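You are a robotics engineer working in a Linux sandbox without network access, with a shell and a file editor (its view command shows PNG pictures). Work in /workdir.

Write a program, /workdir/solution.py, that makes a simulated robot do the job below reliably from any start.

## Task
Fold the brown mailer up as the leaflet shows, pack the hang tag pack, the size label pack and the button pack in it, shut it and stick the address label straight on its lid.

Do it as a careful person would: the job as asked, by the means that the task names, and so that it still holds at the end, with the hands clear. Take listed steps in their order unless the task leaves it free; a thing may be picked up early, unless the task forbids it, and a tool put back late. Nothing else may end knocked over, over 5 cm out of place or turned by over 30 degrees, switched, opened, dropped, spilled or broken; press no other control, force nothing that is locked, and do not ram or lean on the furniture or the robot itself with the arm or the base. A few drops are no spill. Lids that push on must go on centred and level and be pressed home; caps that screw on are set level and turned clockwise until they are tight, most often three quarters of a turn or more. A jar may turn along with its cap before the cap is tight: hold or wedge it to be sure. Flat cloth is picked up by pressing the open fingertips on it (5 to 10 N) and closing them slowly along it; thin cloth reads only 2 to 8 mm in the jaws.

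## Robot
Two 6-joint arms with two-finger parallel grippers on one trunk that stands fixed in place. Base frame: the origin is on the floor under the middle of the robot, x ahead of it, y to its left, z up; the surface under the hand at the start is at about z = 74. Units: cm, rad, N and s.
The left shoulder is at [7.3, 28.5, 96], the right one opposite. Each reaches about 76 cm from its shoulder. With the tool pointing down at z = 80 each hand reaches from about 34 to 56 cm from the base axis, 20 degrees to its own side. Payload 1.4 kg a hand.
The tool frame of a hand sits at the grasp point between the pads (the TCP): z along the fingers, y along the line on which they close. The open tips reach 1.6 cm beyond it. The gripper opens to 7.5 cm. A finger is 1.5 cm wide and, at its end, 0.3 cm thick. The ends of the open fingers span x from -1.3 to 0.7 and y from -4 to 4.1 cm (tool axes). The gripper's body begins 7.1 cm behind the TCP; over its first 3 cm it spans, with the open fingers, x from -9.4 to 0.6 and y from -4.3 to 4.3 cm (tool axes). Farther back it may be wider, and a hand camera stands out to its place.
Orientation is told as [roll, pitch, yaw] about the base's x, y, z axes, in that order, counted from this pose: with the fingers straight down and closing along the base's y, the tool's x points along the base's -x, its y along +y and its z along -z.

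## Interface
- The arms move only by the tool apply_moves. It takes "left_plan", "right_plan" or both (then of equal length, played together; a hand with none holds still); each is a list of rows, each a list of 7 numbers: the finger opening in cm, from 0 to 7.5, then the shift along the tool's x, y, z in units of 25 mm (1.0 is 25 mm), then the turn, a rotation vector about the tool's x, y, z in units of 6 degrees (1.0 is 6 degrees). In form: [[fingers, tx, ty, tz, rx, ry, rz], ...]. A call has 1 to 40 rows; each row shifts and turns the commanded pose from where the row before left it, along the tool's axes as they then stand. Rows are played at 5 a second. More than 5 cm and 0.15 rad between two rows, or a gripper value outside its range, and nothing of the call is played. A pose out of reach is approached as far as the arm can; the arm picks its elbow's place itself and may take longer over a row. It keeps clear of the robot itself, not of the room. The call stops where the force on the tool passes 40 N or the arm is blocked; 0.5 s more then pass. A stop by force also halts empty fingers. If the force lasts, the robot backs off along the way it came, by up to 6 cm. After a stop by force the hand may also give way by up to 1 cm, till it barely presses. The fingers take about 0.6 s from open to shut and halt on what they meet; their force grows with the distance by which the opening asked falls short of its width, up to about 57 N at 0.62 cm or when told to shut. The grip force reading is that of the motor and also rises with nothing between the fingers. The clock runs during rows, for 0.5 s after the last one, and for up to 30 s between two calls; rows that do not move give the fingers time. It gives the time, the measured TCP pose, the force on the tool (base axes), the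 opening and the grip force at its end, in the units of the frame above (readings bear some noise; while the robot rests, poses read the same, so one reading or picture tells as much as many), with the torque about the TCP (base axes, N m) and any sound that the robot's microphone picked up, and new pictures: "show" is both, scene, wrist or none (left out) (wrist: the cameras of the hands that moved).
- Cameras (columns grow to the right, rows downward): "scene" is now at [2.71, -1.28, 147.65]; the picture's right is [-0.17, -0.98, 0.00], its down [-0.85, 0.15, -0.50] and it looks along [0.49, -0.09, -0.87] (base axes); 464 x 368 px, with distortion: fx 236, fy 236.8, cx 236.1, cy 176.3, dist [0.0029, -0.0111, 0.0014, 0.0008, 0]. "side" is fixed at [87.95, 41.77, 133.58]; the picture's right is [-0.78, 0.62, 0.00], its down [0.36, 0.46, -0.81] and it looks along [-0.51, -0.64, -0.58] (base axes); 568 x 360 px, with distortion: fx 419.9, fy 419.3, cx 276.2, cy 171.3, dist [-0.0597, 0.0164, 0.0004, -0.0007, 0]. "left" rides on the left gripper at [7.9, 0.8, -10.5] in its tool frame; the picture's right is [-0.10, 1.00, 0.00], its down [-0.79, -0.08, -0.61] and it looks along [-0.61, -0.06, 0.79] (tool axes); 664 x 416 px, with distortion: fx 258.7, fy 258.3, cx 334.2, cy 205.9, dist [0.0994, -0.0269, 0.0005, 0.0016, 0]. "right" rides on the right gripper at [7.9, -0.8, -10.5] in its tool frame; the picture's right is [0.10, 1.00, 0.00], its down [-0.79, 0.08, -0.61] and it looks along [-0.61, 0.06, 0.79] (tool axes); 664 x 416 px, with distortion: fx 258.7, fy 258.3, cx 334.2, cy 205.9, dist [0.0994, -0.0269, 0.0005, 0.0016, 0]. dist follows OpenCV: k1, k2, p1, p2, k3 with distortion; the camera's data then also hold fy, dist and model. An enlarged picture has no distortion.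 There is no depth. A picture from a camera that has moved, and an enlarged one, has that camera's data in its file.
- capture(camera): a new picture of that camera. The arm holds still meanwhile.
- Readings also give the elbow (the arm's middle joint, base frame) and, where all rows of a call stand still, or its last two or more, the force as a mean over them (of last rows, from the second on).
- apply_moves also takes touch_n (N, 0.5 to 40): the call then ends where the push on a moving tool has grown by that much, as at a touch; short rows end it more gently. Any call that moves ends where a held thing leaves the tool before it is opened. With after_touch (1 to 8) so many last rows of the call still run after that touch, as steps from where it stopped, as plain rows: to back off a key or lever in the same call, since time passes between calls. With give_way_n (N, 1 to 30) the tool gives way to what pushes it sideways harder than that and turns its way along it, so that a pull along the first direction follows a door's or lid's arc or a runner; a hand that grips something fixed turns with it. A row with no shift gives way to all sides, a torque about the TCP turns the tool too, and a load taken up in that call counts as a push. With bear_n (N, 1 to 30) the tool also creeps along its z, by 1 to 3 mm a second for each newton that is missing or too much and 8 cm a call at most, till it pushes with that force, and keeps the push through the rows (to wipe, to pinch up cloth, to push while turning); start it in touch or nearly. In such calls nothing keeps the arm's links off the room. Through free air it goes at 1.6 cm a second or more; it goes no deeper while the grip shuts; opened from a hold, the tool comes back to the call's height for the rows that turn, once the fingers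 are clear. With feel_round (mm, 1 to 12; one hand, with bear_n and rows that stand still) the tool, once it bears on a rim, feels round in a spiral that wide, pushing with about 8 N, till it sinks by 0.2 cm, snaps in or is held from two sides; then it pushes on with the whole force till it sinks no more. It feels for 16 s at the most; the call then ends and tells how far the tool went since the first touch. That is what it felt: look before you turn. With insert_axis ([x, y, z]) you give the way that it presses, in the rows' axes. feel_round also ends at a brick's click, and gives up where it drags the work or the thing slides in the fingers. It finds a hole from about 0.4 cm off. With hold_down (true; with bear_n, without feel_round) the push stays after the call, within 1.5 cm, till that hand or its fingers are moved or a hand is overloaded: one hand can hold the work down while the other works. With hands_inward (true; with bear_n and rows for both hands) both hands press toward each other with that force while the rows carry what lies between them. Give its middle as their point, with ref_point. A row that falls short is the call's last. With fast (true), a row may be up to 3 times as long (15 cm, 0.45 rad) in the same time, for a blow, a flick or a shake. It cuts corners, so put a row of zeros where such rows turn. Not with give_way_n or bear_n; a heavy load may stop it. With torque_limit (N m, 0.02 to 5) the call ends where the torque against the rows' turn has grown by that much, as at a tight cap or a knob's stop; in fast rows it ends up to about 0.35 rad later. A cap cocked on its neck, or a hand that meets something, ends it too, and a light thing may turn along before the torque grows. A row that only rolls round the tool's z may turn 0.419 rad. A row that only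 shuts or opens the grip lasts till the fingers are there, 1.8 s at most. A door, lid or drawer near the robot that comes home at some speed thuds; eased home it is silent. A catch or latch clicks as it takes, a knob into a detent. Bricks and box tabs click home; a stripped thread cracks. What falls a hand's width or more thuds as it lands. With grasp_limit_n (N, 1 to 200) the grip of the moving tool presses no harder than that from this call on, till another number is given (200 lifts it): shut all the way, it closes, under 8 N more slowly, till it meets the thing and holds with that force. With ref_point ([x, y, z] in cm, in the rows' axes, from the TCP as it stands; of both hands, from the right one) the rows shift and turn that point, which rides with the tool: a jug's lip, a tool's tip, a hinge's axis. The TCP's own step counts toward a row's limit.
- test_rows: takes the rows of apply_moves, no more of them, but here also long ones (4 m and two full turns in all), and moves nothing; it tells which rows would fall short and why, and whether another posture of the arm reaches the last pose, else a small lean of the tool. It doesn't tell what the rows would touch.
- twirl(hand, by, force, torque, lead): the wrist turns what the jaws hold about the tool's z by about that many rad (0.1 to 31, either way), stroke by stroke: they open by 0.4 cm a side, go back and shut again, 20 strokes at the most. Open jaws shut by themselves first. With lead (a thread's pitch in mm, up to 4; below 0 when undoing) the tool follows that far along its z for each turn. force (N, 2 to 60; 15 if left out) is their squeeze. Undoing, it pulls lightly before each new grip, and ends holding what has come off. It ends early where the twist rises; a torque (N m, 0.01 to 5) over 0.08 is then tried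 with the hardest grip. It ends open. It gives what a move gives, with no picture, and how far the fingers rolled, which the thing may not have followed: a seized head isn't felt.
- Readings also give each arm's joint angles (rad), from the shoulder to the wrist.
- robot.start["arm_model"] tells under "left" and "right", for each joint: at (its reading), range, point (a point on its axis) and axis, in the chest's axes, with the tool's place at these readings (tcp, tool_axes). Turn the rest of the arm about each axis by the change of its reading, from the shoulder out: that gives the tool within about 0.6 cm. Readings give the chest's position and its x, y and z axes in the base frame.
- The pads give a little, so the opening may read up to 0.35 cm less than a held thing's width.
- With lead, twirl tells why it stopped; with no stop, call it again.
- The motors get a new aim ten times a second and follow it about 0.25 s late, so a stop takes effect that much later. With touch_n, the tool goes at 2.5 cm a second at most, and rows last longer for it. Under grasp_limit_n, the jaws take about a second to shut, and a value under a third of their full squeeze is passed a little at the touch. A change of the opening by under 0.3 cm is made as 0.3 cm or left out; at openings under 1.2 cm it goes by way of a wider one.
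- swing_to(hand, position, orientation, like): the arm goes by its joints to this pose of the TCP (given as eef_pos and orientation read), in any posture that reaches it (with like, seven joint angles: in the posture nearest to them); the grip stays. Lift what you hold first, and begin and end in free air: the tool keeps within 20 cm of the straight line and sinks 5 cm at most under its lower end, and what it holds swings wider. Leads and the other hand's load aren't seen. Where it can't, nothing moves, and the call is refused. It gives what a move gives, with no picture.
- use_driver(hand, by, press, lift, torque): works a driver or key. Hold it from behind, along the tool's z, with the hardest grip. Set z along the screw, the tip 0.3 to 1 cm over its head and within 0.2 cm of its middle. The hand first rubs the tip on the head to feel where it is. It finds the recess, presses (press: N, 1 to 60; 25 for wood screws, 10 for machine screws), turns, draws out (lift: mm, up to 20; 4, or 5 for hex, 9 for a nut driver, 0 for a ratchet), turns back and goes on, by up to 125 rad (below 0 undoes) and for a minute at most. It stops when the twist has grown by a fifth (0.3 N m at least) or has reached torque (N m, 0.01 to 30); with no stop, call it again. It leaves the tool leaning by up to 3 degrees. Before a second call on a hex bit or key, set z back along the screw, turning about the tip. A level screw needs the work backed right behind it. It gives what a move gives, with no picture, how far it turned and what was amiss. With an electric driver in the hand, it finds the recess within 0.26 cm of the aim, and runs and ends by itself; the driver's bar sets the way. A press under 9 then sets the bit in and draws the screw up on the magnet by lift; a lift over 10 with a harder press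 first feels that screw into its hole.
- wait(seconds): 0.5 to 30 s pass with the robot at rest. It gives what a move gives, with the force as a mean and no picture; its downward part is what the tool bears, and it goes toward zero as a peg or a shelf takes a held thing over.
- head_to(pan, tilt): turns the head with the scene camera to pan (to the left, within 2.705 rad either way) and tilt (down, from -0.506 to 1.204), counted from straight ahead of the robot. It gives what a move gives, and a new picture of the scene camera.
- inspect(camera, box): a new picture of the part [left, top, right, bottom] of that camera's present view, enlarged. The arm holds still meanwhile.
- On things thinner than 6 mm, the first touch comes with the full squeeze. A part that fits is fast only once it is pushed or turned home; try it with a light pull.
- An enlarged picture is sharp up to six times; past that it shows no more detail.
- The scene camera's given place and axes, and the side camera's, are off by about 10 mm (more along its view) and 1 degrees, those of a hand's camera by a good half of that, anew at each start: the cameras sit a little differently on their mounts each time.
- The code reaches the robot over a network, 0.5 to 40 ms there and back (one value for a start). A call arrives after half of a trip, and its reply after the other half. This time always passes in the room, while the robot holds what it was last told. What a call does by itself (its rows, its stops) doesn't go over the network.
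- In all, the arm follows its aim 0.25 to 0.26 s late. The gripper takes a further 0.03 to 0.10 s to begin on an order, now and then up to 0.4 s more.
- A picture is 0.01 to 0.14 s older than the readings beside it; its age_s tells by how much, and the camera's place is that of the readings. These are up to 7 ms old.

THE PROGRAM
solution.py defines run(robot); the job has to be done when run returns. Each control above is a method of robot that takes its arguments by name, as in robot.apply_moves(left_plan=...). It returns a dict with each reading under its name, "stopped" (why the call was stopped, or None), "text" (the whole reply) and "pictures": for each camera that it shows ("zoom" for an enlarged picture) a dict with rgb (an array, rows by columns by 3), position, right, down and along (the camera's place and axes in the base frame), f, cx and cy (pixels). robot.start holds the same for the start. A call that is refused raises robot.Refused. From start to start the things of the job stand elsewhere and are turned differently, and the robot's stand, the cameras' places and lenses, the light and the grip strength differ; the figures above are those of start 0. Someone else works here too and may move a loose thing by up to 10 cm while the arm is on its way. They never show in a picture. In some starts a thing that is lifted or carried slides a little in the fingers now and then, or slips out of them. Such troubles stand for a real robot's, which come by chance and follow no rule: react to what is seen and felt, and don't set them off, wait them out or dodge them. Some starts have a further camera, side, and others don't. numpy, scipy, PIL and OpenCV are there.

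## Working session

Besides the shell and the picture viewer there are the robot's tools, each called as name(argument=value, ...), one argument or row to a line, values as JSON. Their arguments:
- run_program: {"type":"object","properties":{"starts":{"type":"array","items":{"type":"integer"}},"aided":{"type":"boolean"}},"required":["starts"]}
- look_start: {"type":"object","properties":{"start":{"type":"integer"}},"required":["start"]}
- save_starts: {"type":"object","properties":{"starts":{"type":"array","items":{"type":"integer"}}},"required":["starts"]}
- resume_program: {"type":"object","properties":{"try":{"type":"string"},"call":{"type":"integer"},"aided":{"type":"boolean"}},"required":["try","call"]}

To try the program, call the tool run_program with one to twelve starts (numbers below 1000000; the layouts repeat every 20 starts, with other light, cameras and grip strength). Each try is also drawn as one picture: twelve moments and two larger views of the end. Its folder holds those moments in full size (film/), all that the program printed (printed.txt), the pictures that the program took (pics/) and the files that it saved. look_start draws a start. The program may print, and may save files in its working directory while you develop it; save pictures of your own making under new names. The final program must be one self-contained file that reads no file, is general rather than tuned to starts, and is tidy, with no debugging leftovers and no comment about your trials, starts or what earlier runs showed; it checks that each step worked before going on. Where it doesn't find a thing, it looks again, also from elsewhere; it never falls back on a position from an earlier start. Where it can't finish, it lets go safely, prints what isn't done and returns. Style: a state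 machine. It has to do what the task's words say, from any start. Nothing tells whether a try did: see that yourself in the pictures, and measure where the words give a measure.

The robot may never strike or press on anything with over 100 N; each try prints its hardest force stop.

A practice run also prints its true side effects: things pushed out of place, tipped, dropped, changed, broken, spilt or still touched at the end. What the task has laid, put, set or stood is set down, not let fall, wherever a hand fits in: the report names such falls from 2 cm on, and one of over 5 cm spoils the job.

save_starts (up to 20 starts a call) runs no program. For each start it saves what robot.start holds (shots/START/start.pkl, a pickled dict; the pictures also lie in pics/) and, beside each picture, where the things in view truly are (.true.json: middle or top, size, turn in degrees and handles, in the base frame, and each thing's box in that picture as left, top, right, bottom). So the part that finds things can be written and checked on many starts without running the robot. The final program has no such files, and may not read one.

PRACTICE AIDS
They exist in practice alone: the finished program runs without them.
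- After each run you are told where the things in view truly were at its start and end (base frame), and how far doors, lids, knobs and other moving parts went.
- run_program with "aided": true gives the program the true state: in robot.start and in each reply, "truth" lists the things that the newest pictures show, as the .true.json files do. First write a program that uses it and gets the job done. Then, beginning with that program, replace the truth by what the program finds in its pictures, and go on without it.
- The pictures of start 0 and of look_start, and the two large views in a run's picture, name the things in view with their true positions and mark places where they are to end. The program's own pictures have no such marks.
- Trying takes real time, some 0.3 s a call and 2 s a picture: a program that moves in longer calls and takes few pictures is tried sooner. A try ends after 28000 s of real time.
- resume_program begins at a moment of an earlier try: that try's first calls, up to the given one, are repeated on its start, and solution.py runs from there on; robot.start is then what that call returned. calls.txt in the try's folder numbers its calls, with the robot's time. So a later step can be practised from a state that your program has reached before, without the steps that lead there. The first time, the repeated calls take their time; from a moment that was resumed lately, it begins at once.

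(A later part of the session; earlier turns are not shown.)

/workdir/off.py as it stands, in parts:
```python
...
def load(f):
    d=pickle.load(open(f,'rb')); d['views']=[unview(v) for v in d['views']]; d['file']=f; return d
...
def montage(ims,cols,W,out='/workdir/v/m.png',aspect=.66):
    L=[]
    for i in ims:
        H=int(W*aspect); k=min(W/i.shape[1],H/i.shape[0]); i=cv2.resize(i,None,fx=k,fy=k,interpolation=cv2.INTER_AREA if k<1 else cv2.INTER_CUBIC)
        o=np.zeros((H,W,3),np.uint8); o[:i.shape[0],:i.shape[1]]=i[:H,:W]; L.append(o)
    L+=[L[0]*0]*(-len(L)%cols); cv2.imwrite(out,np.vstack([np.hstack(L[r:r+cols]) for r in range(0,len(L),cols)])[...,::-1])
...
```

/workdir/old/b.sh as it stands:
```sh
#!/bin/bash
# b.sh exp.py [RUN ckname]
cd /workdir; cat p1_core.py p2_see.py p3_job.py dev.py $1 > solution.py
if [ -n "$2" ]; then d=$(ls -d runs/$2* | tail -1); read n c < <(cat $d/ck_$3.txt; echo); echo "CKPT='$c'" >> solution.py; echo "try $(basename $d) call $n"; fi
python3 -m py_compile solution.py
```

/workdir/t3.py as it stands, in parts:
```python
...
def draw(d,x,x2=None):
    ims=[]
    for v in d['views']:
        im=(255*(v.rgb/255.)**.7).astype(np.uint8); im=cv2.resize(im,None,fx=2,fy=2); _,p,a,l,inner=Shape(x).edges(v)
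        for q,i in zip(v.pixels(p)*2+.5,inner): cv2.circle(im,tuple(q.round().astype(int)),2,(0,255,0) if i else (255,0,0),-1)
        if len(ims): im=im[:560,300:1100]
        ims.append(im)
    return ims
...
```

```bash
cd /workdir && cat p2b_track.py p3_bench.py
```

```text
# ---------------------------------------------------------------- following the mailer as it is folded

NAMES = list(PANELS)
CREASE_RANGE = {"outer": (0, 96), "top": (0, 96), "back": (0, 100), "lid": (-15, 96), "ear": (-15, 110)}


def lineage(name):
    return [] if name == "base" else [name] + lineage(PANELS[name][0])


def rim_table():
    """Points along every panel's outline: its number, the point, the outward direction and whether the edge is a cut one."""
    rows = []
    for number, (*_, outline) in enumerate(PANELS.values()):
        corners = np.array(outline, np.float32)
        for a, b in zip(corners, np.roll(corners, 1, 0)):
            out = unit(vec(b[1] - a[1], a[0] - b[0]) + 1e-9)
            out *= -cv2.pointPolygonTest(corners, tuple((a + b) / 2 + 0.02 * out), False)
            count = round(np.linalg.norm(b - a) / RIM_STEP)
            rows += [(number, *(a + (b - a) * (k + 0.5) / count), CARD / 2, *out, 0) for k in range(count)]
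    rows = np.array(rows)
    return rows[:, 0].astype(int), rows[:, 1:4], rows[:, 4:]


def panel_map():
    """The panels' numbers all over the flat blank, and -1 off it."""
    numbers = np.full((60 * GRID, 60 * GRID), -1, np.int8)
    for number, (*_, outline) in enumerate(PANELS.values()):
        cv2.fillPoly(numbers, [np.round((np.array(outline) + GRID_ORIGIN) * GRID).astype(np.int32)], number)
    return numbers


RIM_STEP = 0.7
RIM_PANEL, RIM_POINT, RIM_OUT = rim_table()
PANEL_MAP = panel_map()
RIM_CUT = PANEL_MAP[tuple(((RIM_POINT + 0.12 * RIM_OUT)[:, 1::-1] * GRID + GRID_ORIGIN[::-1] * GRID).round().astype(int).T)] < 0
TURNS_WITH = np.array([[crease in lineage(name) for crease in NAMES] for name in NAMES])
CORNER_PANEL = np.concatenate([[k] * len(PANELS[name][3]) for k, name in enumerate(NAMES)])
CORNER_POINT = np.array([(u, v, CARD / 2) for *_, outline in PANELS.values() for u, v in outline])


class Shape:
    """The mailer in the room, given as x, y, yaw and every panel's crease angle."""

    def __init__(self, x):
        frames, B = panel_frames(dict(zip(NAMES, x[3:]))), yawed(x[2])
        self.centre = vec(x[0], x[1], TABLE)
        self.R, self.t = B @ np.array([frames[name][0] for name in NAMES]), np.array([frames[name][1] for name in NAMES]) @ B.T + self.centre
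        self.corners = self.placed(CORNER_PANEL, CORNER_POINT)

    def placed(self, panels, points):
        return np.einsum("nij,nj->ni", self.R[panels], points) + self.t[panels]

    def silhouette(self, view, shrink):
        pixels = np.round(((view.pixels(self.corners) + 0.5) / shrink - 0.5) * 16).astype(np.int32)
        mask = np.zeros((view.size[::-1] // shrink).astype(int), np.uint8)
        for k in range(len(NAMES)):
            cv2.fillPoly(mask, [pixels[CORNER_PANEL == k]], 1, shift=4)
        return mask

    def edges(self, view):
        """The rim points in view: their numbers, places, directions across the edge, lengths, and whether card lies behind."""
        R, points = self.R[RIM_PANEL], self.placed(RIM_PANEL, RIM_POINT)
        out, sight = np.einsum("nij,nj->ni", R, RIM_OUT), points - view.p
        distance = np.linalg.norm(sight, axis=1)
        across = np.cross(sight, np.cross(out, R[..., 2])) / distance[:, None]
        length = np.linalg.norm(across, axis=1)
        across *= (np.copysign(1, (across * out).sum(1)) / (length + 1e-9))[:, None]
        points += across * abs((across * R[..., 2]).sum(1))[:, None] * CARD / 2
        eye, rays = np.einsum("ki,kij->kj", view.p - self.t, self.R)[:, None], (points + 0.25 * across - view.p) @ self.R
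        far = (CARD / 2 - eye[..., 2]) / (rays[..., 2] + 1e-9)
        cells = np.clip((eye[..., :2] + far[..., None] * rays[..., :2] + GRID_ORIGIN) * GRID + 0.5, 0, 60 * GRID - 1).astype(int)
        hit = PANEL_MAP[cells[..., 1], cells[..., 0]] == np.arange(len(NAMES))[:, None]
        behind = (np.where(hit, far, np.inf).min(0) - 1) * distance
        seen = np.flatnonzero(((behind > 0.6) | (RIM_CUT & (behind > -0.2))) & view.shows(points, 4))
        return seen, points[seen], across[seen], length[seen] * RIM_STEP, np.isfinite(behind[seen])

    def motion(self, rim, points, across):
        """How far rim points move across their edges for each cm or degree."""
        pivots = self.placed(np.arange(len(NAMES)), np.array([(*PANELS[name][1], CARD / 2) for name in NAMES]))
        axes = np.einsum("kij,kj->ki", self.R, np.array([(*PANELS[name][2], 0) for name in NAMES]))
        creases = (np.cross(axes, points[:, None] - pivots) * across[:, None]).sum(2) * TURNS_WITH[RIM_PANEL[rim]]
        return np.c_[across[:, :2], np.radians(np.cross(points - self.centre, across)[:, 2]), np.radians(creases)]


class CardView:
    """A view as evidence of card: 1 on it, -1 on the table or the wall, 0 on whatever may cover it."""

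    def __init__(self, view):
        warm, off = view.tint[..., 0], view.tint[..., 1] - 0.44 * view.tint[..., 0]
        usual = np.median(view.light[(abs(view.tint) < 0.06).all(-1) & (view.light > np.median(view.light) - 0.2)])
        card = np.clip((warm - 0.2) / 0.1, -1, 1)
        coloured = np.clip((np.maximum(abs(off), warm - 0.55) - 0.06) / 0.04, 0, 1)
        dark = np.clip((usual - 0.65 - view.light) / 0.2, 0, 1) * (card < 0)
        self.view, self.card = view, (card * (1 - coloured) * (1 - dark)).astype(np.float32)
        self.small = cv2.resize(self.card, None, fx=0.25, fy=0.25, interpolation=cv2.INTER_AREA)
        self.both = np.dstack([self.card, view.light])

    def steps(self, points, across, inner, offsets):
        """How much the picture looks like an edge of card at these offsets (cm) from rim points."""
        first = self.view.pixels(points)
        per_cm = self.view.pixels(points + across) - first
        pixel = 1.3 * per_cm / (np.linalg.norm(per_cm, axis=1)[:, None] + 1e-9)
        middle = first[:, None] + offsets[:, None] * per_cm[:, None]
        inside, outside = sample(self.both, middle - pixel[:, None]), sample(self.both, middle + pixel[:, None])
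        contrast = abs(inside[..., 1] - outside[..., 1])
        on_card = np.clip(np.minimum(inside[..., 0], outside[..., 0]) + 0.7, 0, 1) * (np.maximum(inside[..., 0], outside[..., 0]) > 0.3)
        return np.where(inner[:, None], on_card * contrast / (contrast + 0.1), (inside[..., 0] - outside[..., 0]) / 2)

    def score(self, shape):
        _, points, across, length, inner = shape.edges(self.view)
        if not len(points):
            return 0.0
        cell = (4 * np.linalg.norm(shape.centre - self.view.p) / self.view.focal[0]) ** 2
        edges = self.steps(points, across, inner, vec(-0.15, 0, 0.15)).max(1)
        return (edges - 0.35) @ length + 0.3 * cell * self.small[shape.silhouette(self.view, 4) > 0].sum()


def shift_mailer(seen, x):
    """Slides and turns the mailer until its silhouette covers the card in one view."""
    view, padded, best = seen.view, np.pad(seen.small - 0.2 * (seen.small != 0), 36), (-np.inf,)
    for turn in range(-44, 45, 4):
        turned = x + turn * (np.arange(len(x)) == 2)
        mask = Shape(turned).silhouette(view, 4).astype(np.float32)
        score = cv2.matchTemplate(padded.astype(np.float32), mask - (cv2.dilate(mask, np.ones((7, 7))) - mask) / 2, cv2.TM_CCORR) / mask.sum()
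        best = max(best, (score.max() - abs(turn) / 2000, turn, *cv2.minMaxLoc(score)[3]))
    z = Shape(x).corners[:, 2].mean()
    moved = view.on_level(view.pixels(vec(x[0], x[1], z)) + 4 * (vec(*best[2:]) - 36), z)[0]
    return np.r_[moved[:2], x[2] + best[1], x[3:]]


def refine_mailer(views, x, spread, reaches):
    """Draws the mailer's edges onto those of the pictures; also gives the share of its silhouette that fits."""
    start, prior, share = x, np.diag(1 / spread ** 2), 0.0
    for reach in reaches:
        shape, offsets, rows = Shape(x), np.linspace(-reach, reach, 17), []
        for seen in views:
            rim, points, across, length, inner = shape.edges(seen.view)
            if len(rim):
                steps = seen.steps(points, across, inner, offsets)
                peaks = np.maximum(0, steps - 0.7 * steps.max(1)[:, None]) * np.exp(-(offsets / reach) ** 2)
                peaks *= abs(offsets - offsets[peaks.argmax(1), None]) < 0.25
                rows.append(np.c_[peaks @ offsets / (peaks.sum(1) + 1e-9), steps.max(1), length, inner, shape.motion(rim, points, across)])
        rows = np.vstack(rows)
        (miss, strength, length, inner), J, step = rows[:, :4].T, rows[:, 4:], 0 * x
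        for _ in range(3):
            weight = length * np.clip(strength - 0.25, 0, 1) / (1 + ((miss - J @ step) / (reach / 3)) ** 2) / 0.15 ** 2
            step = np.linalg.solve(J.T @ (J * weight[:, None]) + prior, J.T @ (weight * miss) + prior @ (start - x))
        x = x + step
        share = np.average((strength > 0.35) & (abs(miss) < 0.25), weights=length * (1 - inner) + 1e-9)
    return x, share


def track_mailer(views, guesses, changed):
    """The mailer's place and creases in these views, the first one the head's, and the share of its silhouette that fits.

    guesses are likely states, the likeliest first; the changed creases are tried at every angle.
    """
    views = [CardView(view) for view in views]
    spread = np.r_[3, 3, 10, [12 if name in changed else 4 for name in NAMES]]

    def score(x):
        shape = Shape(x)
        return sum(seen.score(shape) for seen in views) - 0.03 * np.minimum(abs(x - guesses[0])[3:], 60).sum()

    def fitted(x, *reaches):
        return refine_mailer(views, x, spread, reaches)[0]

    held = np.r_[spread[:3], [0.5] * len(NAMES)]
    kept = [refine_mailer(views, shift_mailer(views[0], shift_mailer(views[0], x)), held, (1.2, 0.7, 0.4))[0] for x in guesses]
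    for name in [name for name in NAMES[1:] if name in changed] * min(2, len(changed)):
        low, high = CREASE_RANGE.get(name.split()[-1], (0, 120))
        angles, peaks = np.arange(low, high + 1, 3), [(score(x), x) for x in kept]
        for x in kept:
            tried = np.where(np.arange(len(x)) == 3 + NAMES.index(name), angles[:, None], x)
            scores = np.r_[-np.inf, [score(x) for x in tried], -np.inf]
            peaks += [(s, x) for s, x, a, b in zip(scores[1:], tried, scores, scores[2:]) if s >= max(a, b)]
        kept, top = [], max(s for s, _ in peaks)
        for s, x in sorted(peaks, key=lambda peak: -peak[0]):
            if len(kept) < 3 and s > top - 25 and all(abs(x - other).max() > 7 for other in kept):
                kept.append(x)
        kept = [fitted(x, 0.6, 0.4) for x in kept]
    return max((refine_mailer(views, x, spread, (0.7, 0.5, 0.35, 0.35)) for x in kept), key=lambda fit: score(fit[0]))


# ---------------------------------------------------------------- the bench

PARKED = {h: Stop(vec(25, 31 * s, TABLE + 26), down(180)) for h, s in SIDE.items()}
LOOKOUT = {h: Stop(vec(29, 20 * s - 4, TABLE + 24), yawed(-58 * s) @ ahead(28) @ down(180), 7.5) for h, s in SIDE.items()}
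# Looks at the flat blank that calibrate the left hand: tip x, y, z from the blank, lean ahead, lean inward, camera side.
CALIBRATION_LOOKS = [
    (-4, -2, 14, 15, 45, 240), (0, 4, 16, -20, 45, 240), (-6, -3, 10, 0, -5, 220), (0, 4, 10, 35, -15, 220),
    (0, 9, 12, 5, 45, 150), (-4, 6, 13, 40, 20, 130), (-7, 6, 13, 15, -10, 90), (10, 7, 11, 35, 15, 70),
    (3, 9, 15, 35, 10, 60), (-1, 9, 13, 0, 30, 50)]


def blank_gap(pose, points):
    """The least distance from the flat blank at (x, y, yaw) to these points."""
    local = (points - vec(*pose[:2], 0)) @ yawed(pose[2])
    return sample(OUTLINE, (local[:, :2] + GRID_ORIGIN) * GRID).min() if len(points) else np.inf


class Bench:
    """What is known of the things on the table, how they are found, and how the hands get about among them."""

    def __init__(self, robot):
        self.robot = robot
        self.hands = Hands(robot)
        self.white, self.mount, self.head_errors = {}, {}, np.zeros(6)
        self.centre, self.yaw = None, 0.0                # the mailer's frame
        self.folds = {name: 0.0 for name in PANELS}
        self.packs = {}                                  # those on the table, by name: (centre, yaw)
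        self.label = None                                # on the feeder: (centre, direction from the free end to the far one)
        self.table_front, self.wall, self.leaflet = 0.0, -100.0, np.zeros((0, 3))

    # ---- frames

    def world(self, point):
        return self.centre + np.asarray(point, float) @ yawed(self.yaw).T

    def local(self, point):
        return (point - self.centre) @ yawed(self.yaw)

    def at(self, point, R, g=None, part=TIP, push=FREE):
        """The stop that puts a part of the tool at a point, all in the mailer's frame."""
        B = yawed(self.yaw)
        return Stop(self.world(point) - B @ R @ part, B @ R, g, B @ push, part)

    def where(self, h, part=TIP):
        p, R = self.hands.pose(h)
        return self.local(p + R @ part)

    def frame(self, panel, folds):
        """A panel's turn and shift from the flat blank, with some creases at other angles than now."""
        return panel_frames({**self.folds, **folds})[panel]

    def work_place(self):
        """Where the hands reach every fold (x, y, yaw), as near as feeder, leaflet and the table's edges allow."""
        if self.folds["back"] > 30:
            return vec(40.5, max(-4.5, self.wall + 37.5), 0)
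        fixed = np.vstack([self.feeder_points(), self.leaflet])
        places = [vec(x, y, 0) for x in np.arange(max(31, self.table_front + 7), 42, 0.5) for y in np.arange(max(-9, self.wall + 37), 0, 0.5)]
        return min(places, key=lambda p: np.hypot(p[0] - 36, p[1] + 4) + 10 * max(0, 1.2 - blank_gap(p, fixed)))

    def off_place(self):
        """By how many times its tolerance the mailer is off the work place."""
        off = vec(*self.centre[:2], wrap(self.yaw)) - self.work_place()
        return np.abs(off / (1.0, 1.0, 2.5)).max()

    # ---- getting about

    def feeder_points(self):
        if self.label is None:
            return np.zeros((0, 3))
        centre, yaw = self.label
        feeder = block(centre + yawed(yaw) @ vec(FEEDER_BEHIND, 0, -FEEDER[2] / 2), yaw, FEEDER, 1.5)
        return np.vstack([feeder, block(centre, yaw, LABEL, 1.5)])

    def pack_points(self, but=None):
        return np.vstack([np.zeros((0, 3))] + [block(*place, PACKS[name].size, 1.2) for name, place in self.packs.items() if name != but])

    def obstacles(self, but=None):
        frames = panel_frames(self.folds)
        mailer = [self.world(points @ frames[name][0].T + frames[name][1]) for name, points in PANEL_POINTS.items() if name != but]
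        return cKDTree(np.vstack(mailer + [self.feeder_points(), self.pack_points(but)]))

    def clearance(self, h, postures, g, obstacles, tips=True, load=0.0):
        """The least room that a hand has in these postures; load is the radius of what it holds."""
        hands, least = self.hands, np.inf
        others, their_radii = hands.arm[OTHER[h]].spheres(hands.want[OTHER[h]], hands.opening[OTHER[h]])
        for q in postures:
            centres, radii = hands.arm[h].spheres(q, g, tips)
            if load:
                centres, radii = np.vstack([centres, hands.arm[h].true_pose(q)[0]]), np.r_[radii, load]
            x, y, z = centres.T
            gaps = [z - TABLE + 0.5, y - self.wall - 1, np.maximum(x - PLATFORM_FRONT, z - PLATFORM_TOP), obstacles.query(centres)[0] - 0.3,
                    (np.linalg.norm(centres[:, None] - others, axis=2) - their_radii).min(1) - 1]
            least = min(least, (np.min(gaps, 0) - radii).min())
        return least

    def room_at(self, h, stops, obstacles, tips=False):
        """The least room that a hand has at these stops, or far below zero where it doesn't reach one."""
        hands, least = self.hands, np.inf
        for stop in stops:
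            if (least := min(least, hands.leeway(h, stop, 0.1))) < -3:
                return least
        return min(least, self.clearance(h, [hands.solve(h, stop.p, stop.R, hands.want[h]) for stop in stops], stops[0].g, obstacles, tips))

    def travel(self, h, stop, load=0.0):
        """Takes a hand through free air to a stop, by the simplest way that has room."""
        hands, arm, obstacles = self.hands, self.hands.arm[h], self.obstacles()
        g = hands.opening[h] if stop.g is None else stop.g
        start, end = hands.want[h], hands.solve(h, stop.p, stop.R, hands.want[h])
        if np.abs(end - start).max() < 0.01 and g == hands.opening[h]:
            return

        def shifted(q, *shift):
            p, R = arm.true_pose(q)
            return arm.solve(p + shift, R, q)[0]

        def routes():
            yield [end]
            aside = hands.solve(h, *PARKED[h][:2], start)
            for up, back, out in ((5, 0, 0), (10, 3, 0), (6, 6, 0), (6, 2, 8), (16, 5, 0), (10, 8, 10)):
                first, last = (shifted(q, -back, out * SIDE[h], up) for q in (start, end))
                yield from ([first, end], [last, end], [first, last, end], [first, aside, last, end])

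        def room(route):
            legs = [np.linspace(a, b, int(np.abs(b - a).max() / 0.1) + 3)[1:] for a, b in zip([start] + route, route)]
            return self.clearance(h, np.vstack(legs), max(g, hands.width(h)), obstacles, load=load)

        enough, best = min(2.0, room([start]) - 0.2, self.clearance(h, [end], max(g, hands.width(h)), obstacles, load=load) - 0.2), None
        for route in routes():
            found = room(route)
            if best is None or found > best[0] + 0.1:
                best = found, route
            if found >= enough:
                break
        hands.swing(h, best[1], g)
        if np.linalg.norm(hands.pose(h)[0] - stop.p) > 2.5:
            hands.resync(h)
            raise Trouble(f"the {h} hand was held back on its way")

    def move(self, h, stops, **how):
        return self.hands.move(**{h: stops}, **how)

    def park(self):
        for h in SIDE:
            self.travel(h, PARKED[h])

    # ---- looking

    def head_view(self, picture):
        view = View(picture, self.white.get("scene"))
        self.white["scene"] = view.white
        view.p, view.R = head_pose(view, self.head_errors)
        return view

    def overview(self):
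        self.hands.last = self.robot.head_to(pan=0.0, tilt=1.05)
        return self.head_view(self.hands.last["pictures"]["scene"])

    def close_up(self, overview, points, border=4):
        pixels = overview.pixels(np.asarray(points))
        low, high = pixels.min(0) - border, pixels.max(0) + border
        half = max((high - low) / overview.size).clip(1 / 6, 1) * overview.size / 2
        middle = np.clip((low + high) / 2, half, overview.size - half)
        box = [int(x) for x in np.r_[middle - half, middle + half]]
        return self.head_view(self.robot.inspect(camera="scene", box=box)["pictures"]["zoom"])

    def hand_view(self, h):
        self.hands.last = self.hands.rest(h, rows=1, show="wrist")
        view, (p, R) = View(self.hands.last["pictures"][h], self.white[h]), self.hands.pose(h)
        place, axes = mounted(self.mount[h], self.hands.arm[h].errors)
        view.p, view.R = p + R @ place, R @ axes
        return view

    def find_blank(self, with_head=False):
        overview = self.overview()
        self.centre, self.yaw, share = search_blank(overview)
        if share < 0.5:
            raise Trouble("the flat mailer is not in view")
        view = self.close_up(overview, self.world([(u, v, 0) for *_, outline in PANELS.values() for u, v in outline]))
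        self.centre, self.yaw, errors, share = fit_blank(view, self.centre, self.yaw, with_head)
        self.head_errors += errors
        return share

    def calibrate_hand(self, h):
        """Fits an arm's errors to what its camera sees of the flat blank; gives the share of the rim that fits."""
        hands, shots = self.hands, []
        middle = np.clip(self.centre, (35, -6, TABLE), (41, 1, TABLE))
        stops = [Stop(middle + vec(x, y * SIDE[h], z) - tool(h, *lean) @ TIP, tool(h, *lean), 7.5) for x, y, z, *lean in CALIBRATION_LOOKS]
        for stop in stops + [LOOKOUT[h]]:
            self.travel(h, stop)
            shots.append((hands.rest(h, show="wrist")["pictures"][h], hands.joints(h)))
        self.white[h] = np.median([View(picture).white for picture, _ in shots], 0)
        shots = [(View(picture, self.white[h]), q) for picture, q in shots]
        p, R = hands.reading(h)
        self.mount[h] = R.T @ (shots[-1][0].p - p), R.T @ shots[-1][0].R
        hands.arm[h].errors, share = fit_arm(hands.arm[h], shots, self.mount[h], hands.width(h), self.centre, self.yaw)
        self.travel(h, PARKED[h])
        return share

    def find_bounds(self):
        """The table's front edge, the wall at its right edge and the foot of the leaflet."""
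        self.table_front, self.wall, self.leaflet = table_bounds(self.overview())

    def find_packs(self, names):
        """Looks for these packs with the head, and for those that it misses with the right hand's camera."""
        self.park()
        overview = self.overview()
        for name in names:
            self.packs.pop(name, None)
            rough = search_pack(overview, name)
            found = rough and fit_pack(self.close_up(overview, block(*rough, (14, 14, 2))), name, *rough)
            if found:
                self.packs[name] = found
        for x, y, lean in ((27, -28, 0), (36, -24, 25), (30, -6, 15)):
            if missing := [name for name in names if name not in self.packs]:
                self.travel("right", Stop(vec(x, y, TABLE + 24), ahead(lean) @ down(180), 7.5))
                view = self.hand_view("right")
                for name in missing:
                    rough = search_pack(view, name)
                    if found := rough and fit_pack(view, name, *rough):
                        self.packs[name] = found

    def find_label(self):
        self.park()
        overview = self.overview()
        rough = search_label(overview)
        self.label = rough and fit_label(self.close_up(overview, block(*rough, (14, 14, 2))), *rough)
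        if self.label is None:
            self.travel("left", Stop(vec(38, 24, TABLE + 22), ahead(20) @ down(180), 7.5))
            view = self.hand_view("left")
            rough = search_label(view)
            self.label = rough and fit_label(view, *rough)
        if self.label is None:
            raise Trouble("the label is not in view")

    def look(self, *changed):
        """Measures the mailer's place and creases from three sides; the changed creases may stand at any angle."""
        for h in SIDE:
            self.travel(h, LOOKOUT[h])
        frames = panel_frames(self.folds)
        points = [self.world(frames[name][0] @ vec(u, v, 0) + frames[name][1]) for name, (*_, outline) in PANELS.items() for u, v in outline]
        views = [self.close_up(self.overview(), points, 10)] + [self.hand_view(h) for h in SIDE]
        self.centre, self.yaw, self.folds = track_mailer(views, self.centre, self.yaw, self.folds, changed)
```

```bash
cd /workdir && cat t3.py off.py aid.py dev.py b.sh
```

```text
from off import *
from multiprocessing import Pool
def keyof(n): return n.replace('brown mailer ', '').replace(' wall top', ' top').replace(' wall', '').replace(' flap', '').replace('lid wing', 'wing')
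def short(n): return ''.join(w[0] for w in n.split()) if ' ' in n else n
def state(c,y,f): return np.r_[c[:2],y,[f[n] for n in NAMES]]
def truth(d):
    T=d['truth']; x=np.full(3+len(NAMES),np.nan)
    if 'brown mailer' in T: c,y=gauged(d['gauge'],T['brown mailer']['centre'],T['brown mailer']['yaw']); x[:3]=*c[:2],y
    for k,v in T.items():
        if 'now' in v and keyof(k) in PANELS: x[3+NAMES.index(keyof(k))]=v['now']
    return x
def draw(d,x,x2=None):
    ims=[]
    for v in d['views']:
        im=(255*(v.rgb/255.)**.7).astype(np.uint8); im=cv2.resize(im,None,fx=2,fy=2); _,p,a,l,inner=Shape(x).edges(v)
        for q,i in zip(v.pixels(p)*2+.5,inner): cv2.circle(im,tuple(q.round().astype(int)),2,(0,255,0) if i else (255,0,0),-1)
        if len(ims): im=im[:560,300:1100]
        ims.append(im)
    return ims
def one(a):
    f,prev=a; d=load(f); t=truth(d); g=state(d['centre'],d['yaw'],d['folds']); G=[g]
    if prev:
        p=pickle.load(open(prev,'rb')); tp=truth(p); G.append(np.where(np.isnan(tp),state(p['centre'],p['yaw'],p['folds']),tp))
        if abs(G[1]-g).max()<5: G.pop()
    t0=time.process_time(); x,sh=track_mailer(d['views'],G,d['changed']); return f,x,t,sh,time.process_time()-t0,d['changed'],g
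def jobs(pat):
    J=[]
    for r in sorted(glob.glob(f'runs/{pat}')):
        F=sorted(glob.glob(r+'/d*_look.pkl')); J+=list(zip(F,[None]+F[:-1]))
    return J
if __name__=='__main__':
    J=sum([jobs(p) for p in sys.argv[1].split(',')],[])[::int(sys.argv[2]) if len(sys.argv)>2 else 1]
    with Pool(2) as P: R=P.map(one,J,1)
    pickle.dump(R,open('v/track.pkl','wb')); L=['x','y','yaw']+[short(n) for n in NAMES]; tol=np.r_[.3,.3,1.2,[5]*len(NAMES)]
    E=np.array([x-t for f,x,t,*_ in R]); E[:,2]=wrap(E[:,2])
    for (f,x,t,sh,dt,ch,g),e in zip(R,E):
        if (abs(e)>tol).any() or sh<.6: print(f[5:-9].replace('_start','s'),'%.2f'%sh,' '.join(f'{L[i]}={x[i]:.1f}/{t[i]:.1f}' for i in np.flatnonzero(abs(e)>tol)),[short(c) for c in ch[:3]])
    import warnings; warnings.simplefilter('ignore')
    print(len(R),' '.join(f'{l}:{m:.2f}±{s:.2f}' for l,m,s in zip(L,np.nanmedian(E,0),np.nanpercentile(abs(E),80,0)))); print('cpu',np.percentile([r[4] for r in R],[50,90,100]),'share',np.percentile([r[3] for r in R],[0,10,50]))
import pickle,glob,sys,time,json
for f in ('p1_core','p2_see','p2b_track','p3_bench','p4_fold','p5_job'): exec(compile(open(f'/workdir/{f}.py').read(),f+'.py','exec'))
np.set_printoptions(precision=2,suppress=True,linewidth=200)
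def start(n): return pickle.load(open(f'/workdir/shots/{n}/start.pkl','rb'))
def unview(d):
    v=View(dict(rgb=cv2.imdecode(d['png'],1),position=d['p'],right=d['R'][:,0],down=d['R'][:,1],along=d['R'][:,2],f=d['focal'][0],fy=d['focal'][1],cx=d['middle'][0],cy=d['middle'][1],dist=d['lens']),d['white']); return v
def load(f):
    d=pickle.load(open(f,'rb')); d['views']=[unview(v) for v in d['views']]; d['file']=f; return d
def gauged(g,p,yaw):
    t0,c0,dy=g; return c0+yawed(dy)@(vec(*p)-t0),wrap(yaw+90+dy)
def montage(ims,cols,W,out='/workdir/v/m.png',aspect=.66):
    L=[]
    for i in ims:
        H=int(W*aspect); k=min(W/i.shape[1],H/i.shape[0]); i=cv2.resize(i,None,fx=k,fy=k,interpolation=cv2.INTER_AREA if k<1 else cv2.INTER_CUBIC)
        o=np.zeros((H,W,3),np.uint8); o[:i.shape[0],:i.shape[1]]=i[:H,:W]; L.append(o)
    L+=[L[0]*0]*(-len(L)%cols); cv2.imwrite(out,np.vstack([np.hstack(L[r:r+cols]) for r in range(0,len(L),cols)])[...,::-1])
import zlib,base64
def ckpt(run,call=None):
    L=[l.split() for l in open(sorted(glob.glob(f'/workdir/runs/{run}*'))[-1]+'/ck.txt')]
    l=[x for x in L if call is None or int(x[0])<=call][-1]; return pickle.loads(zlib.decompress(base64.b64decode(l[2])))
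BOUNDS={(36.6,-10.0):(24,75,-56),(36.6,4.3):(18,75,-46),(25.5,-2.3):(15,63,-44),(34.1,-11.2):(17,68,-48),(38.0,-3.7):(25.5,77,-44),(33.2,3.2):(19,70,-43),(42.5,4.9):(25,77,-44),(44.1,2.3):(26.5,81,-43),(39.3,2.0):(24,77,-44),(39.2,0.7):(21,74,-42),(38.8,2.1):(29.5,77,-44),(51.0,-2.3):(25,78,-43),(43.3,2.2):(20,74,-45),(26.7,4.0):(15,66,-44),(41.5,-3.3):(29.5,85,-44),(31.3,-1.1):(17,68,-45),(38.9,0.1):(24.5,70,-45),(25.3,1.1):(15,68,-44),(33.7,3.9):(21,71,-45),(34.7,-0.9):(21,71,-45)}
def fmt(folds, keys=None): return ' '.join(f"{short(k)}={v:.0f}" for k, v in folds.items() if (abs(v) > 1.5 if keys is None else k in keys))
def logged(cls, names):
    for n in names:
        def w(s, *a, _f=getattr(cls, n), _n=n, **k):
            log(f'- {s.robot.n} {_n}', *[x for x in a if isinstance(x, (str, int, float))]); return _f(s, *a, **k)
        setattr(cls, n, w)
def stepped(cls):
    for st in list(State)[:-1]:
        def w(s, _f=getattr(cls, 'do_' + st.name.lower())):
            s.ck(); return _f(s)
        setattr(cls, 'do_' + st.name.lower(), w)
class Logged(Dev): pass
logged(Logged, 'fold_back_ear raise_front crease_inner_wall set_front fold_front_ear crease_outer_wall hold_back_up roll_wall crease_wings flatten_wings crease_tuck shut_lid slide_blank carry_box take_pack shift_pack draw_pack_in pack take_label stick_label rub_label recover pinch_wall'.split())
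stepped(Logged)
def true_state(s):
    T = s.robot.truth; t = T.get('brown mailer')
    folds = {keyof(k): v['now'] for k, v in T.items() if 'now' in v and keyof(k) in PANELS}
    if t: c, y = s.gauged(t['centre'], t['yaw']); return vec(*c[:2], TABLE), y, folds, t['tilt']
    return None, None, folds, None
class Aided(Logged):
    def find_bounds(s):
        s.save('over', [s.overview()], centre=s.centre, yaw=s.yaw); s.set_gauge(); s.robot.inspect(camera='scene', box=[150, 20, 330, 140])
        f, l, w = BOUNDS[min(BOUNDS, key=lambda k: np.linalg.norm(s.gauge[0][:2] - k))]; d = s.gauge[1] - s.gauge[0]
        s.table_front, s.wall, s.leaflet = f, w, np.linspace((l, -25, 0), (l, 25, 0), 40); log('gauge', s.gauge, 'bounds', f, l, w)
    def calibrate_hand(s, h):
        r = Job.calibrate_hand(s, h); log('cal', h, '%.2f' % r, np.degrees(s.hands.arm[h].errors[:6]).round(1)); return r
    def true_pack(s, n):
        t = s.robot.truth.get(n); return t and s.gauged(t['centre'], t['yaw'] - 90)
    def true_label(s):
        t = s.robot.truth.get('address label'); return t and s.gauged(t['centre'], t['yaw'])
    def find_packs(s, names):
        s.park(); s.robot.truth.clear(); o = s.overview(); first = not getattr(s, 'had_packs', 0); s.had_packs = 1
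        if any(n not in s.robot.truth for n in names):
            s.travel('right', Stop(vec(27, -28, TABLE + 24), down(180), 7.5)); s.save('hsearch', [s.hand_view('right')])
        for n in names:
            s.packs.pop(n, None); p = s.true_pack(n); log('   pack', n, p)
            if p:
                s.packs[n] = p
                if first: s.save('pack', [s.close_up(o, block(*p, (14, 14, 2)))], name=n)
    def find_label(s):
        s.park(); o = s.overview(); s.label = s.true_label(); log('   label', s.label)
        s.save('label', [s.close_up(o, block(*s.label, (14, 14, 2))), o])
    def look(s, *changed):
        s.robot.truth.clear(); before = s.centre, s.yaw, dict(s.folds)
        for h in SIDE: s.travel(h, LOOKOUT[h])
        frames = panel_frames(s.folds)
        points = [s.world(frames[name][0] @ vec(u, v, 0) + frames[name][1]) for name, (*_, outline) in PANELS.items() for u, v in outline]
        views = [s.close_up(s.overview(), points, 10)] + [s.hand_view(h) for h in SIDE]
        c, y, folds, tilt = true_state(s)
        if c is None or any(k not in folds for k in changed if k in PANELS and k != 'base'):
            try: s.robot.capture(camera='side'); c, y, folds, tilt = true_state(s)
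            except s.robot.Refused: pass
        s.save('look', views, centre=before[0], yaw=before[1], folds=before[2], changed=changed, packs=dict(s.packs), packed=list(s.packed), label=s.label, state=s.state.name)
        if c is not None: s.centre, s.yaw = c, y
        s.folds.update(folds)
        log(f'  LOOK {s.robot.n} t={s.robot.t:.0f}', c if c is None else c[:2].round(1), '%.0f' % s.yaw, f'TILT {tilt}' if tilt else '', '| pred', fmt(before[2], changed[:4]), '|', fmt(folds), '| hidden', ' '.join(short(k) for k in PANELS if k not in folds and k != 'base'))
def aided_run(robot, cls=None):
    s = (cls or Aided)(robot); G = globals()
    def fit_pack(view, n, c, y): s.save('hpack', [view], name=n, guess=(c, y)); return s.true_pack(n)
    def fit_label(view, c, y): s.save('hlabel', [view], guess=(c, y)); return s.true_label()
    def fit_hanging_label(view, expected, axes): s.save('hang', [view], expected=expected, axes=axes); log('   hang', expected, s.true_label()); return 0, 0, 0
    G.update(fit_pack=fit_pack, fit_label=fit_label, fit_hanging_label=fit_hanging_label, print=lambda *a: log('PRINT', *a))
    try: s.run()
    except Exception: log(traceback.format_exc())
    t = s.robot.truth.get('address label'); m = s.robot.truth.get('brown mailer')
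    if t and m: log('label in box frame', (vec(*t['centre']) - vec(*m['centre'][:2], 74)) @ yawed(m['yaw'] + 90), wrap(t['yaw'] - m['yaw']), t['tilt'])
    log('END', s.state.name, s.robot.n, s.robot.t)
def tr(s, tag, keys, h=None, cams=('side', 'scene'), hs=()):
    """log the truth of some creases, taking as few pictures as needed"""
    s.robot.truth.clear()
    for c in ([h] if h else []) + list(cams):
        try: s.robot.capture(camera=c)
        except s.robot.Refused: continue
        c_, y, folds, tilt = true_state(s)
        if all(k in folds for k in keys): break
    log('  TR', s.robot.n, tag, ' '.join(f"{short(k)}={folds[k]:.1f}" if k in folds else short(k) + '=?' for k in keys), '' if c_ is None else f'box {c_[:2].round(1)} {y:.0f} {tilt}',
        *[f"| {x[0]} g={s.hands.width(x):.2f} gf={s.hands.last[x + '_grasp_force']:.0f} tip={s.where(x).round(2)} f={(s.hands.force(x) @ yawed(s.yaw)).round(0)} read={(vec(*s.hands.last[x + '_contact_force']) @ yawed(s.yaw)).round(0)}" for x in hs or ([h] if h else [])])
    return folds
Dev.tr = tr


# ---------------------------------------------------------------- DEV ONLY
import sys, pickle, base64, zlib, time, traceback
np.set_printoptions(precision=2, suppress=True, linewidth=200)
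LOG = open('log.txt', 'w', buffering=1)
def log(*a): LOG.write(' '.join(map(str, a)) + '\n')
def short(n): return ''.join(w[0] for w in n.split()) if ' ' in n else n
def keyof(n): return n.replace('brown mailer ', '').replace(' wall top', ' top').replace(' wall', '').replace(' flap', '').replace('lid wing', 'wing')
def packed_view(v): return dict(png=cv2.imencode('.png', v.rgb)[1], p=v.p, R=v.R, focal=v.focal, middle=v.middle, lens=v.lens, white=v.white)
class Counting:
    def __init__(s, r): s._r = r; s.n = 0; s.start = r.start; s.Refused = r.Refused; s.truth = {}; s.t = 0
    def __getattr__(s, k):
        f = getattr(s._r, k)
        def g(**kw):
            if k == 'apply_moves' and globals().get('TESTROWS', 1):
                P = {a: b for a, b in kw.items() if a.endswith('_plan')}
                if max(np.abs(np.array(b)[:, 1:]).max() for b in P.values()) > 0.02:
                    t = s._r.test_rows(**P)['text']; s.n += 1
                    if 'short' in t: log('   SHORT', s.n, sys._getframe(3).f_code.co_name, sys._getframe(4).f_code.co_name, re.sub(r'row (\d+)(, \d+)*', r'r\1', t).replace('\n', ' ')[:150])
            s.n += 1; r = f(**kw); s.t = r.get('time_s', s.t)
            if r.get('stopped'): log('   STOP', s.n, r['stopped'][:260])
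            if r.get('pictures'): s.truth.update({t['name']: t for t in r.get('truth', [])})
            for l in r.get('text', '').split('\n'):
                if any(w in l.lower() for w in ('sound', 'heard', 'click', 'thud', 'microph')): log('   SOUND', s.n, l[:90])
            return r
        return g
class Dev(Job):
    def __init__(s, robot):
        ck = globals().get('CKPT'); robot = Counting(robot); s.gauge = None; s.saved = 0
        if not ck: Job.__init__(s, robot); return
        d = pickle.loads(zlib.decompress(base64.b64decode(ck))); s.__dict__.update(d['job']); s.robot = robot; robot.n = d['n']; s.state = State[s.state]
        s.hands = object.__new__(Hands); s.hands.__dict__.update(d['hands']); s.hands.robot = robot; s.hands.arm = {}
        for h in SIDE: a = s.hands.arm[h] = object.__new__(Arm); a.__dict__.update(d['arm'][h])
    def ck(s):
        H = {k: v for k, v in s.hands.__dict__.items() if k not in ('robot', 'arm')}; H['last'] = {k: v for k, v in H['last'].items() if k not in ('pictures', 'truth')}
        J = {k: v for k, v in s.__dict__.items() if k not in ('robot', 'hands')}; J['state'] = s.state.name
        d = dict(job=J, hands=H, arm={h: a.__dict__ for h, a in s.hands.arm.items()}, n=s.robot.n)
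        open('ck.txt', 'a').write(f"{s.robot.n} {s.state.name} " + base64.b64encode(zlib.compress(pickle.dumps(d))).decode() + '\n')
    def save(s, tag, views, **more):
        s.saved += 1
        pickle.dump(dict(tag=tag, n=s.robot.n, views=[packed_view(v) for v in views], truth=dict(s.robot.truth), gauge=s.gauge, **more), open(f'd{s.robot.n:04d}_{tag}.pkl', 'wb'))
    def st(s, tag, *hs, part=TIP):
        for h in hs or SIDE:
            p, R = s.hands.pose(h); c, Rc = s.hands.goal(h); B = yawed(s.yaw)
            log('  ', s.robot.n, tag, h[0], 'tip', s.where(h, part), 'e', (p + R @ part - c - Rc @ part) @ B, 'er %.0f' % np.degrees(np.linalg.norm(rotvec(R @ Rc.T))), 'f', (s.hands.force(h) @ B).round(1), 'read', (vec(*s.hands.last[h + '_contact_force']) @ B).round(0), 'g', s.hands.width(h))
    def zoom(s, cam='side', p=(0, 0, 5), rad=14):
        if cam not in s.robot.start['pictures'] and cam == 'side' and not globals().get('CKPT'): cam = 'scene'
        v = View(s.robot.capture(camera=cam)['pictures'][cam], vec(0, 0)); P = s.world(p); x, y = v.pixels(P); r = v.focal[0] * rad / np.linalg.norm(P - v.p); rx = r * v.size[0] / v.size[1]
        s.robot.inspect(camera=cam, box=[int(max(0, x - rx)), int(max(0, y - r)), int(min(v.size[0], x + rx)), int(min(v.size[1], y + r))])
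    def set_gauge(s):
        t = s.robot.truth['brown mailer']; s.gauge = vec(*t['centre'][:2], 74), s.centre.copy(), wrap(s.yaw - t['yaw'] - 90)
    def gauged(s, p, yaw):
        t0, c0, dy = s.gauge
        return c0 + yawed(dy) @ (vec(*p) - t0), wrap(yaw + 90 + dy)
#!/bin/bash
# b.sh exp.py [RUN call]
cd /workdir; cat p1_core.py p2_see.py p2b_track.py p3_bench.py p4_fold.py p5_job.py dev.py aid.py $1 > solution.py
if [ -n "$2" ]; then d=$(ls -d runs/$2* | tail -1); read n st c < <(grep "^$3 " $d/ck.txt | tail -1); echo "CKPT='$c'" >> solution.py; echo "try $(basename $d) call $n $st"; fi
python3 -m py_compile solution.py
```

```bash
cd /workdir && python3 - <<'E'
s=open('p2b_track.py').read()
s=s.replace("self.small = cv2.resize(self.card, None, fx=0.25, fy=0.25, interpolation=cv2.INTER_AREA)","columns, rows = (view.size // 4).astype(int)\n        self.small = self.card[:4 * rows, :4 * columns].reshape(rows, 4, columns, 4).mean((1, 3))")
open('p2b_track.py','w').write(s)
E
time OMP_NUM_THREADS=1 python3 t3.py 097_start9
```

```text
097s9/d0704 0.91 rt=9.6/0.3 ri=30.6/39.0 ['base', 'front', 'back']
097s9/d0868 0.95 rt=8.7/-0.5 ri=28.8/37.0 ['ro', 'ri']
097s9/d0898 0.93 lt=10.2/1.4 li=27.0/33.0 rt=5.1/-0.5 ['lo', 'li']
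097s9/d0996 0.93 lt=12.5/1.3 li=24.3/32.9 rfe=81.0/89.5 ri=108.6/96.1 ['ro', 'rt', 'ri']
097s9/d1078 0.93 lt=46.8/39.8 li=64.9/74.1 rfe=81.5/89.5 rt=73.3/81.5 ri=104.0/97.8 ['lo', 'lt', 'li']
097s9/d1156 0.88 li=105.0/98.0 rfe=82.0/89.5 rbe=80.5/89.5 ['lo', 'lt', 'li']
097s9/d1232 0.90 lbe=84.0/89.5 []
097s9/d1301 0.84 front=70.1/89.4 tuck=5.4/0.0 ['lw', 'rw', 'lid']
097s9/d1330 0.89 tuck=7.1/0.9 ri=105.3/99.5 ['lw', 'rw', 'lid']
097s9/d1358 0.92 tuck=43.3/36.7 ['lid', 'tuck']
097s9/d1391 0.95 lt=66.5/81.2 rfe=79.2/89.5 rt=71.9/79.5 ['lid', 'tuck']
43 x:0.15±0.19 y:0.02±0.05 yaw:-0.00±0.38 base:nan±nan front:-0.96±4.11 back:1.55±1.57 lid:1.88±3.47 tuck:-1.89±5.70 lfe:1.63±2.61 lbe:0.82±1.35 lo:-0.27±1.01 lt:0.02±1.61 li:0.57±1.22 lw:1.09±1.98 rfe:0.22±1.37 rbe:-0.27±0.53 ro:-1.15±1.68 rt:1.17±2.09 ri:-0.19±1.05 rw:-0.39±1.50
cpu [ 0.56  1.76 10.07] share [0.84 0.9  0.94]
real	0m22.082s
user	0m41.186s
sys	0m0.325s
```

```bash
cd /workdir && time OMP_NUM_THREADS=1 python3 t3.py '09[357]_*' | cut -c1-170
```

```text
093s12/d0246 0.96 rt=6.2/0.4 ri=-5.5/-0.0 ['base', 'front', 'back']
093s12/d0267 0.95 lbe=39.1/48.4 []
093s12/d0382 0.94 lt=7.4/0.2 ['base', 'front', 'back']
093s12/d0430 0.96 ri=6.3/0.1 ['ri']
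093s12/d0469 0.96 ri=5.9/0.1 ['ri']
093s12/d0482 0.96 ri=5.4/0.1 ['ri']
093s12/d0495 0.96 ri=5.6/0.1 ['ri']
093s9/d0648 0.96 rt=8.3/-1.5 ri=41.6/49.5 ['ro', 'ri']
093s9/d0668 0.95 lt=9.3/-0.7 li=33.4/39.9 rt=5.1/-1.4 ['lo', 'li']
093s9/d0724 0.88 lt=6.8/-1.5 li=31.3/37.7 rfe=90.4/83.8 rt=63.1/36.3 ri=43.7/69.2 ['ro', 'rt', 'ri']
093s9/d0767 0.90 lt=35.1/-1.3 li=4.9/37.8 rfe=105.0/83.8 rt=57.8/35.2 ri=54.8/76.8 ['base', 'front', 'back']
093s9/d0799 0.89 lt=-12.6/-1.2 li=54.2/37.8 ri=82.2/75.9 ['base', 'front', 'back']
093s9/d0852 0.91 lt=-14.7/-1.1 li=57.7/37.9 rt=11.1/19.6 ri=86.6/75.8 ['base', 'front', 'back']
095s0/d0133 0.97 rt=6.4/0.3 ri=-6.4/-0.0 ['base', 'front', 'back']
095s2/d0139 0.96 lt=6.1/0.4 li=-6.7/-0.0 ['base', 'front', 'back']
095s2/d0210 0.95 lt=5.1/-0.4 ['base', 'front', 'back']
095s2/d0270 0.92 lt=12.5/-1.4 li=2.2/18.1 ['base', 'front', 'back']
095s2/d0321 0.90 lt=6.8/-0.7 li=8.1/18.2 ri=10.7/21.9 ['base', 'front', 'back']
095s2/d0367 0.90 rt=8.2/0.9 ri=45.0/52.6 ['base', 'front', 'back']
095s2/d0447 0.89 lt=14.2/1.0 li=11.7/27.8 ['base', 'front', 'back']
095s2/d0467 0.90 lt=18.0/1.0 li=7.6/27.8 rt=7.7/0.8 ri=45.1/52.0 ['base', 'front', 'back']
095s2/d0496 0.89 lt=16.6/1.3 li=9.3/28.1 ri=46.0/52.0 ['base', 'front', 'back']
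095s2/d0534 0.89 lt=16.4/1.3 li=10.7/28.3 ri=45.2/51.9 ['base', 'front', 'back']
095s2/d0554 0.89 lt=8.8/1.3 li=17.8/28.3 ri=45.4/51.9 ['base', 'front', 'back']
095s2/d0625 0.89 rt=8.5/0.7 ri=44.4/51.7 ['base', 'front', 'back']
095s2/d0674 0.88 li=24.8/32.1 ri=46.2/51.6 ['base', 'front', 'back']
095s9/d0213 0.95 li=16.5/10.7 rt=6.0/-0.4 ri=17.6/23.3 ['base', 'front', 'back']
097s0/d0523 0.68 rfe=-16.6/0.3 ['rfe']
097s0/d0553 0.68 rfe=-25.3/0.3 ['rfe']
097s0/d0583 0.68 rfe=-14.8/0.3 ['rfe']
097s0/d0613 0.68 rfe=-16.0/0.3 ['rfe']
097s12/d0280 0.95 lt=-4.0/1.1 ['li']
097s12/d0639 0.72 rfe=-8.7/0.7 ['rfe']
097s12/d0669 0.70 rfe=102.9/0.6 ['rfe']
097s12/d0699 0.69 rfe=103.4/0.6 ['rfe']
097s12/d0729 0.69 rfe=102.9/0.6 ['rfe']
097s14/d0483 0.94 rt=6.9/-0.3 ri=25.1/30.6 ['base', 'front', 'back']
097s14/d0544 0.94 rt=6.1/0.5 ['base', 'front', 'back']
097s14/d0605 0.93 lt=14.7/0.3 li=16.5/30.4 rt=8.7/0.4 ri=22.4/30.1 ['base', 'front', 'back']
097s14/d0748 0.94 rt=8.6/0.9 ri=25.4/32.9 ['ro', 'ri']
097s14/d0778 0.94 lt=9.1/1.3 li=26.5/33.1 ['lo', 'li']
097s14/d0876 0.91 lt=9.5/1.2 li=25.0/32.9 rfe=89.8/84.0 rt=41.7/35.2 ri=64.7/72.3 ['ro', 'rt', 'ri']
097s14/d0954 0.93 lt=10.4/1.2 li=25.4/32.7 rt=35.4/22.2 ri=63.4/74.0 ['ro', 'rt', 'ri']
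097s2/d0216 0.98 lt=-15.1/0.2 li=10.3/-0.0 rt=11.6/1.3 ri=30.9/41.2 ['base', 'front', 'back']
097s2/d0458 0.96 rt=16.7/0.8 ri=24.6/39.9 ['base', 'front', 'back']
097s2/d0589 0.69 rfe=91.3/0.3 ['rfe']
097s2/d0619 0.70 rfe=104.6/0.3 ['rfe']
097s2/d0649 0.68 rfe=-15.7/0.3 ['rfe']
097s2/d0679 0.69 rfe=94.9/0.3 ['rfe']
097s5/d0155 0.94 lt=13.5/0.0 li=-15.6/0.0 ['base', 'front', 'back']
097s5/d0194 0.94 lt=13.6/0.0 li=-15.0/0.0 ['base', 'front', 'back']
097s5/d0233 0.95 lt=20.7/0.0 li=-22.5/0.0 ri=-5.5/0.0 ['base', 'front', 'back']
097s9/d0704 0.91 rt=9.6/0.3 ri=30.6/39.0 ['base', 'front', 'back']
097s9/d0868 0.95 rt=8.7/-0.5 ri=28.8/37.0 ['ro', 'ri']
097s9/d0898 0.93 lt=10.2/1.4 li=27.0/33.0 rt=5.1/-0.5 ['lo', 'li']
097s9/d0996 0.93 lt=12.5/1.3 li=24.3/32.9 rfe=81.0/89.5 ri=108.6/96.1 ['ro', 'rt', 'ri']
097s9/d1078 0.93 lt=46.8/39.8 li=64.9/74.1 rfe=81.5/89.5 rt=73.3/81.5 ri=104.0/97.8 ['lo', 'lt', 'li']
097s9/d1156 0.88 li=105.0/98.0 rfe=82.0/89.5 rbe=80.5/89.5 ['lo', 'lt', 'li']
097s9/d1232 0.90 lbe=84.0/89.5 []
097s9/d1301 0.84 front=70.1/89.4 tuck=5.4/0.0 ['lw', 'rw', 'lid']
097s9/d1330 0.89 tuck=7.1/0.9 ri=105.3/99.5 ['lw', 'rw', 'lid']
097s9/d1358 0.92 tuck=43.3/36.7 ['lid', 'tuck']
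097s9/d1391 0.95 lt=66.5/81.2 rfe=79.2/89.5 rt=71.9/79.5 ['lid', 'tuck']
261 x:0.06±0.13 y:0.01±0.05 yaw:-0.13±0.45 base:nan±nan front:-0.67±1.89 back:-0.26±0.65 lid:1.88±3.47 tuck:-1.89±5.70 lfe:0.95±1.67 lbe:-0.17±1.28 lo:-0.38±1.08 lt:0.31±
cpu [ 0.49  4.4  12.25] share [0.68 0.89 0.95]
real	2m58.288s
user	5m50.282s
sys	0m1.522s
```

```bash
cd /workdir && cat > t6.py <<'E'
from t3 import *
R={r[0]:r for r in pickle.load(open('v/track.pkl','rb'))}
ims=[]
for k in sys.argv[1:]:
    f=[f for f in R if k in f][0]; d=load(f); ims+=draw(d,R[f][1])
montage(ims,3,520,aspect=.75)
E
python3 t6.py 097_start9/d1301 097_start9/d1358 097_start9/d1391 && echo ok
```

```text
ok
```

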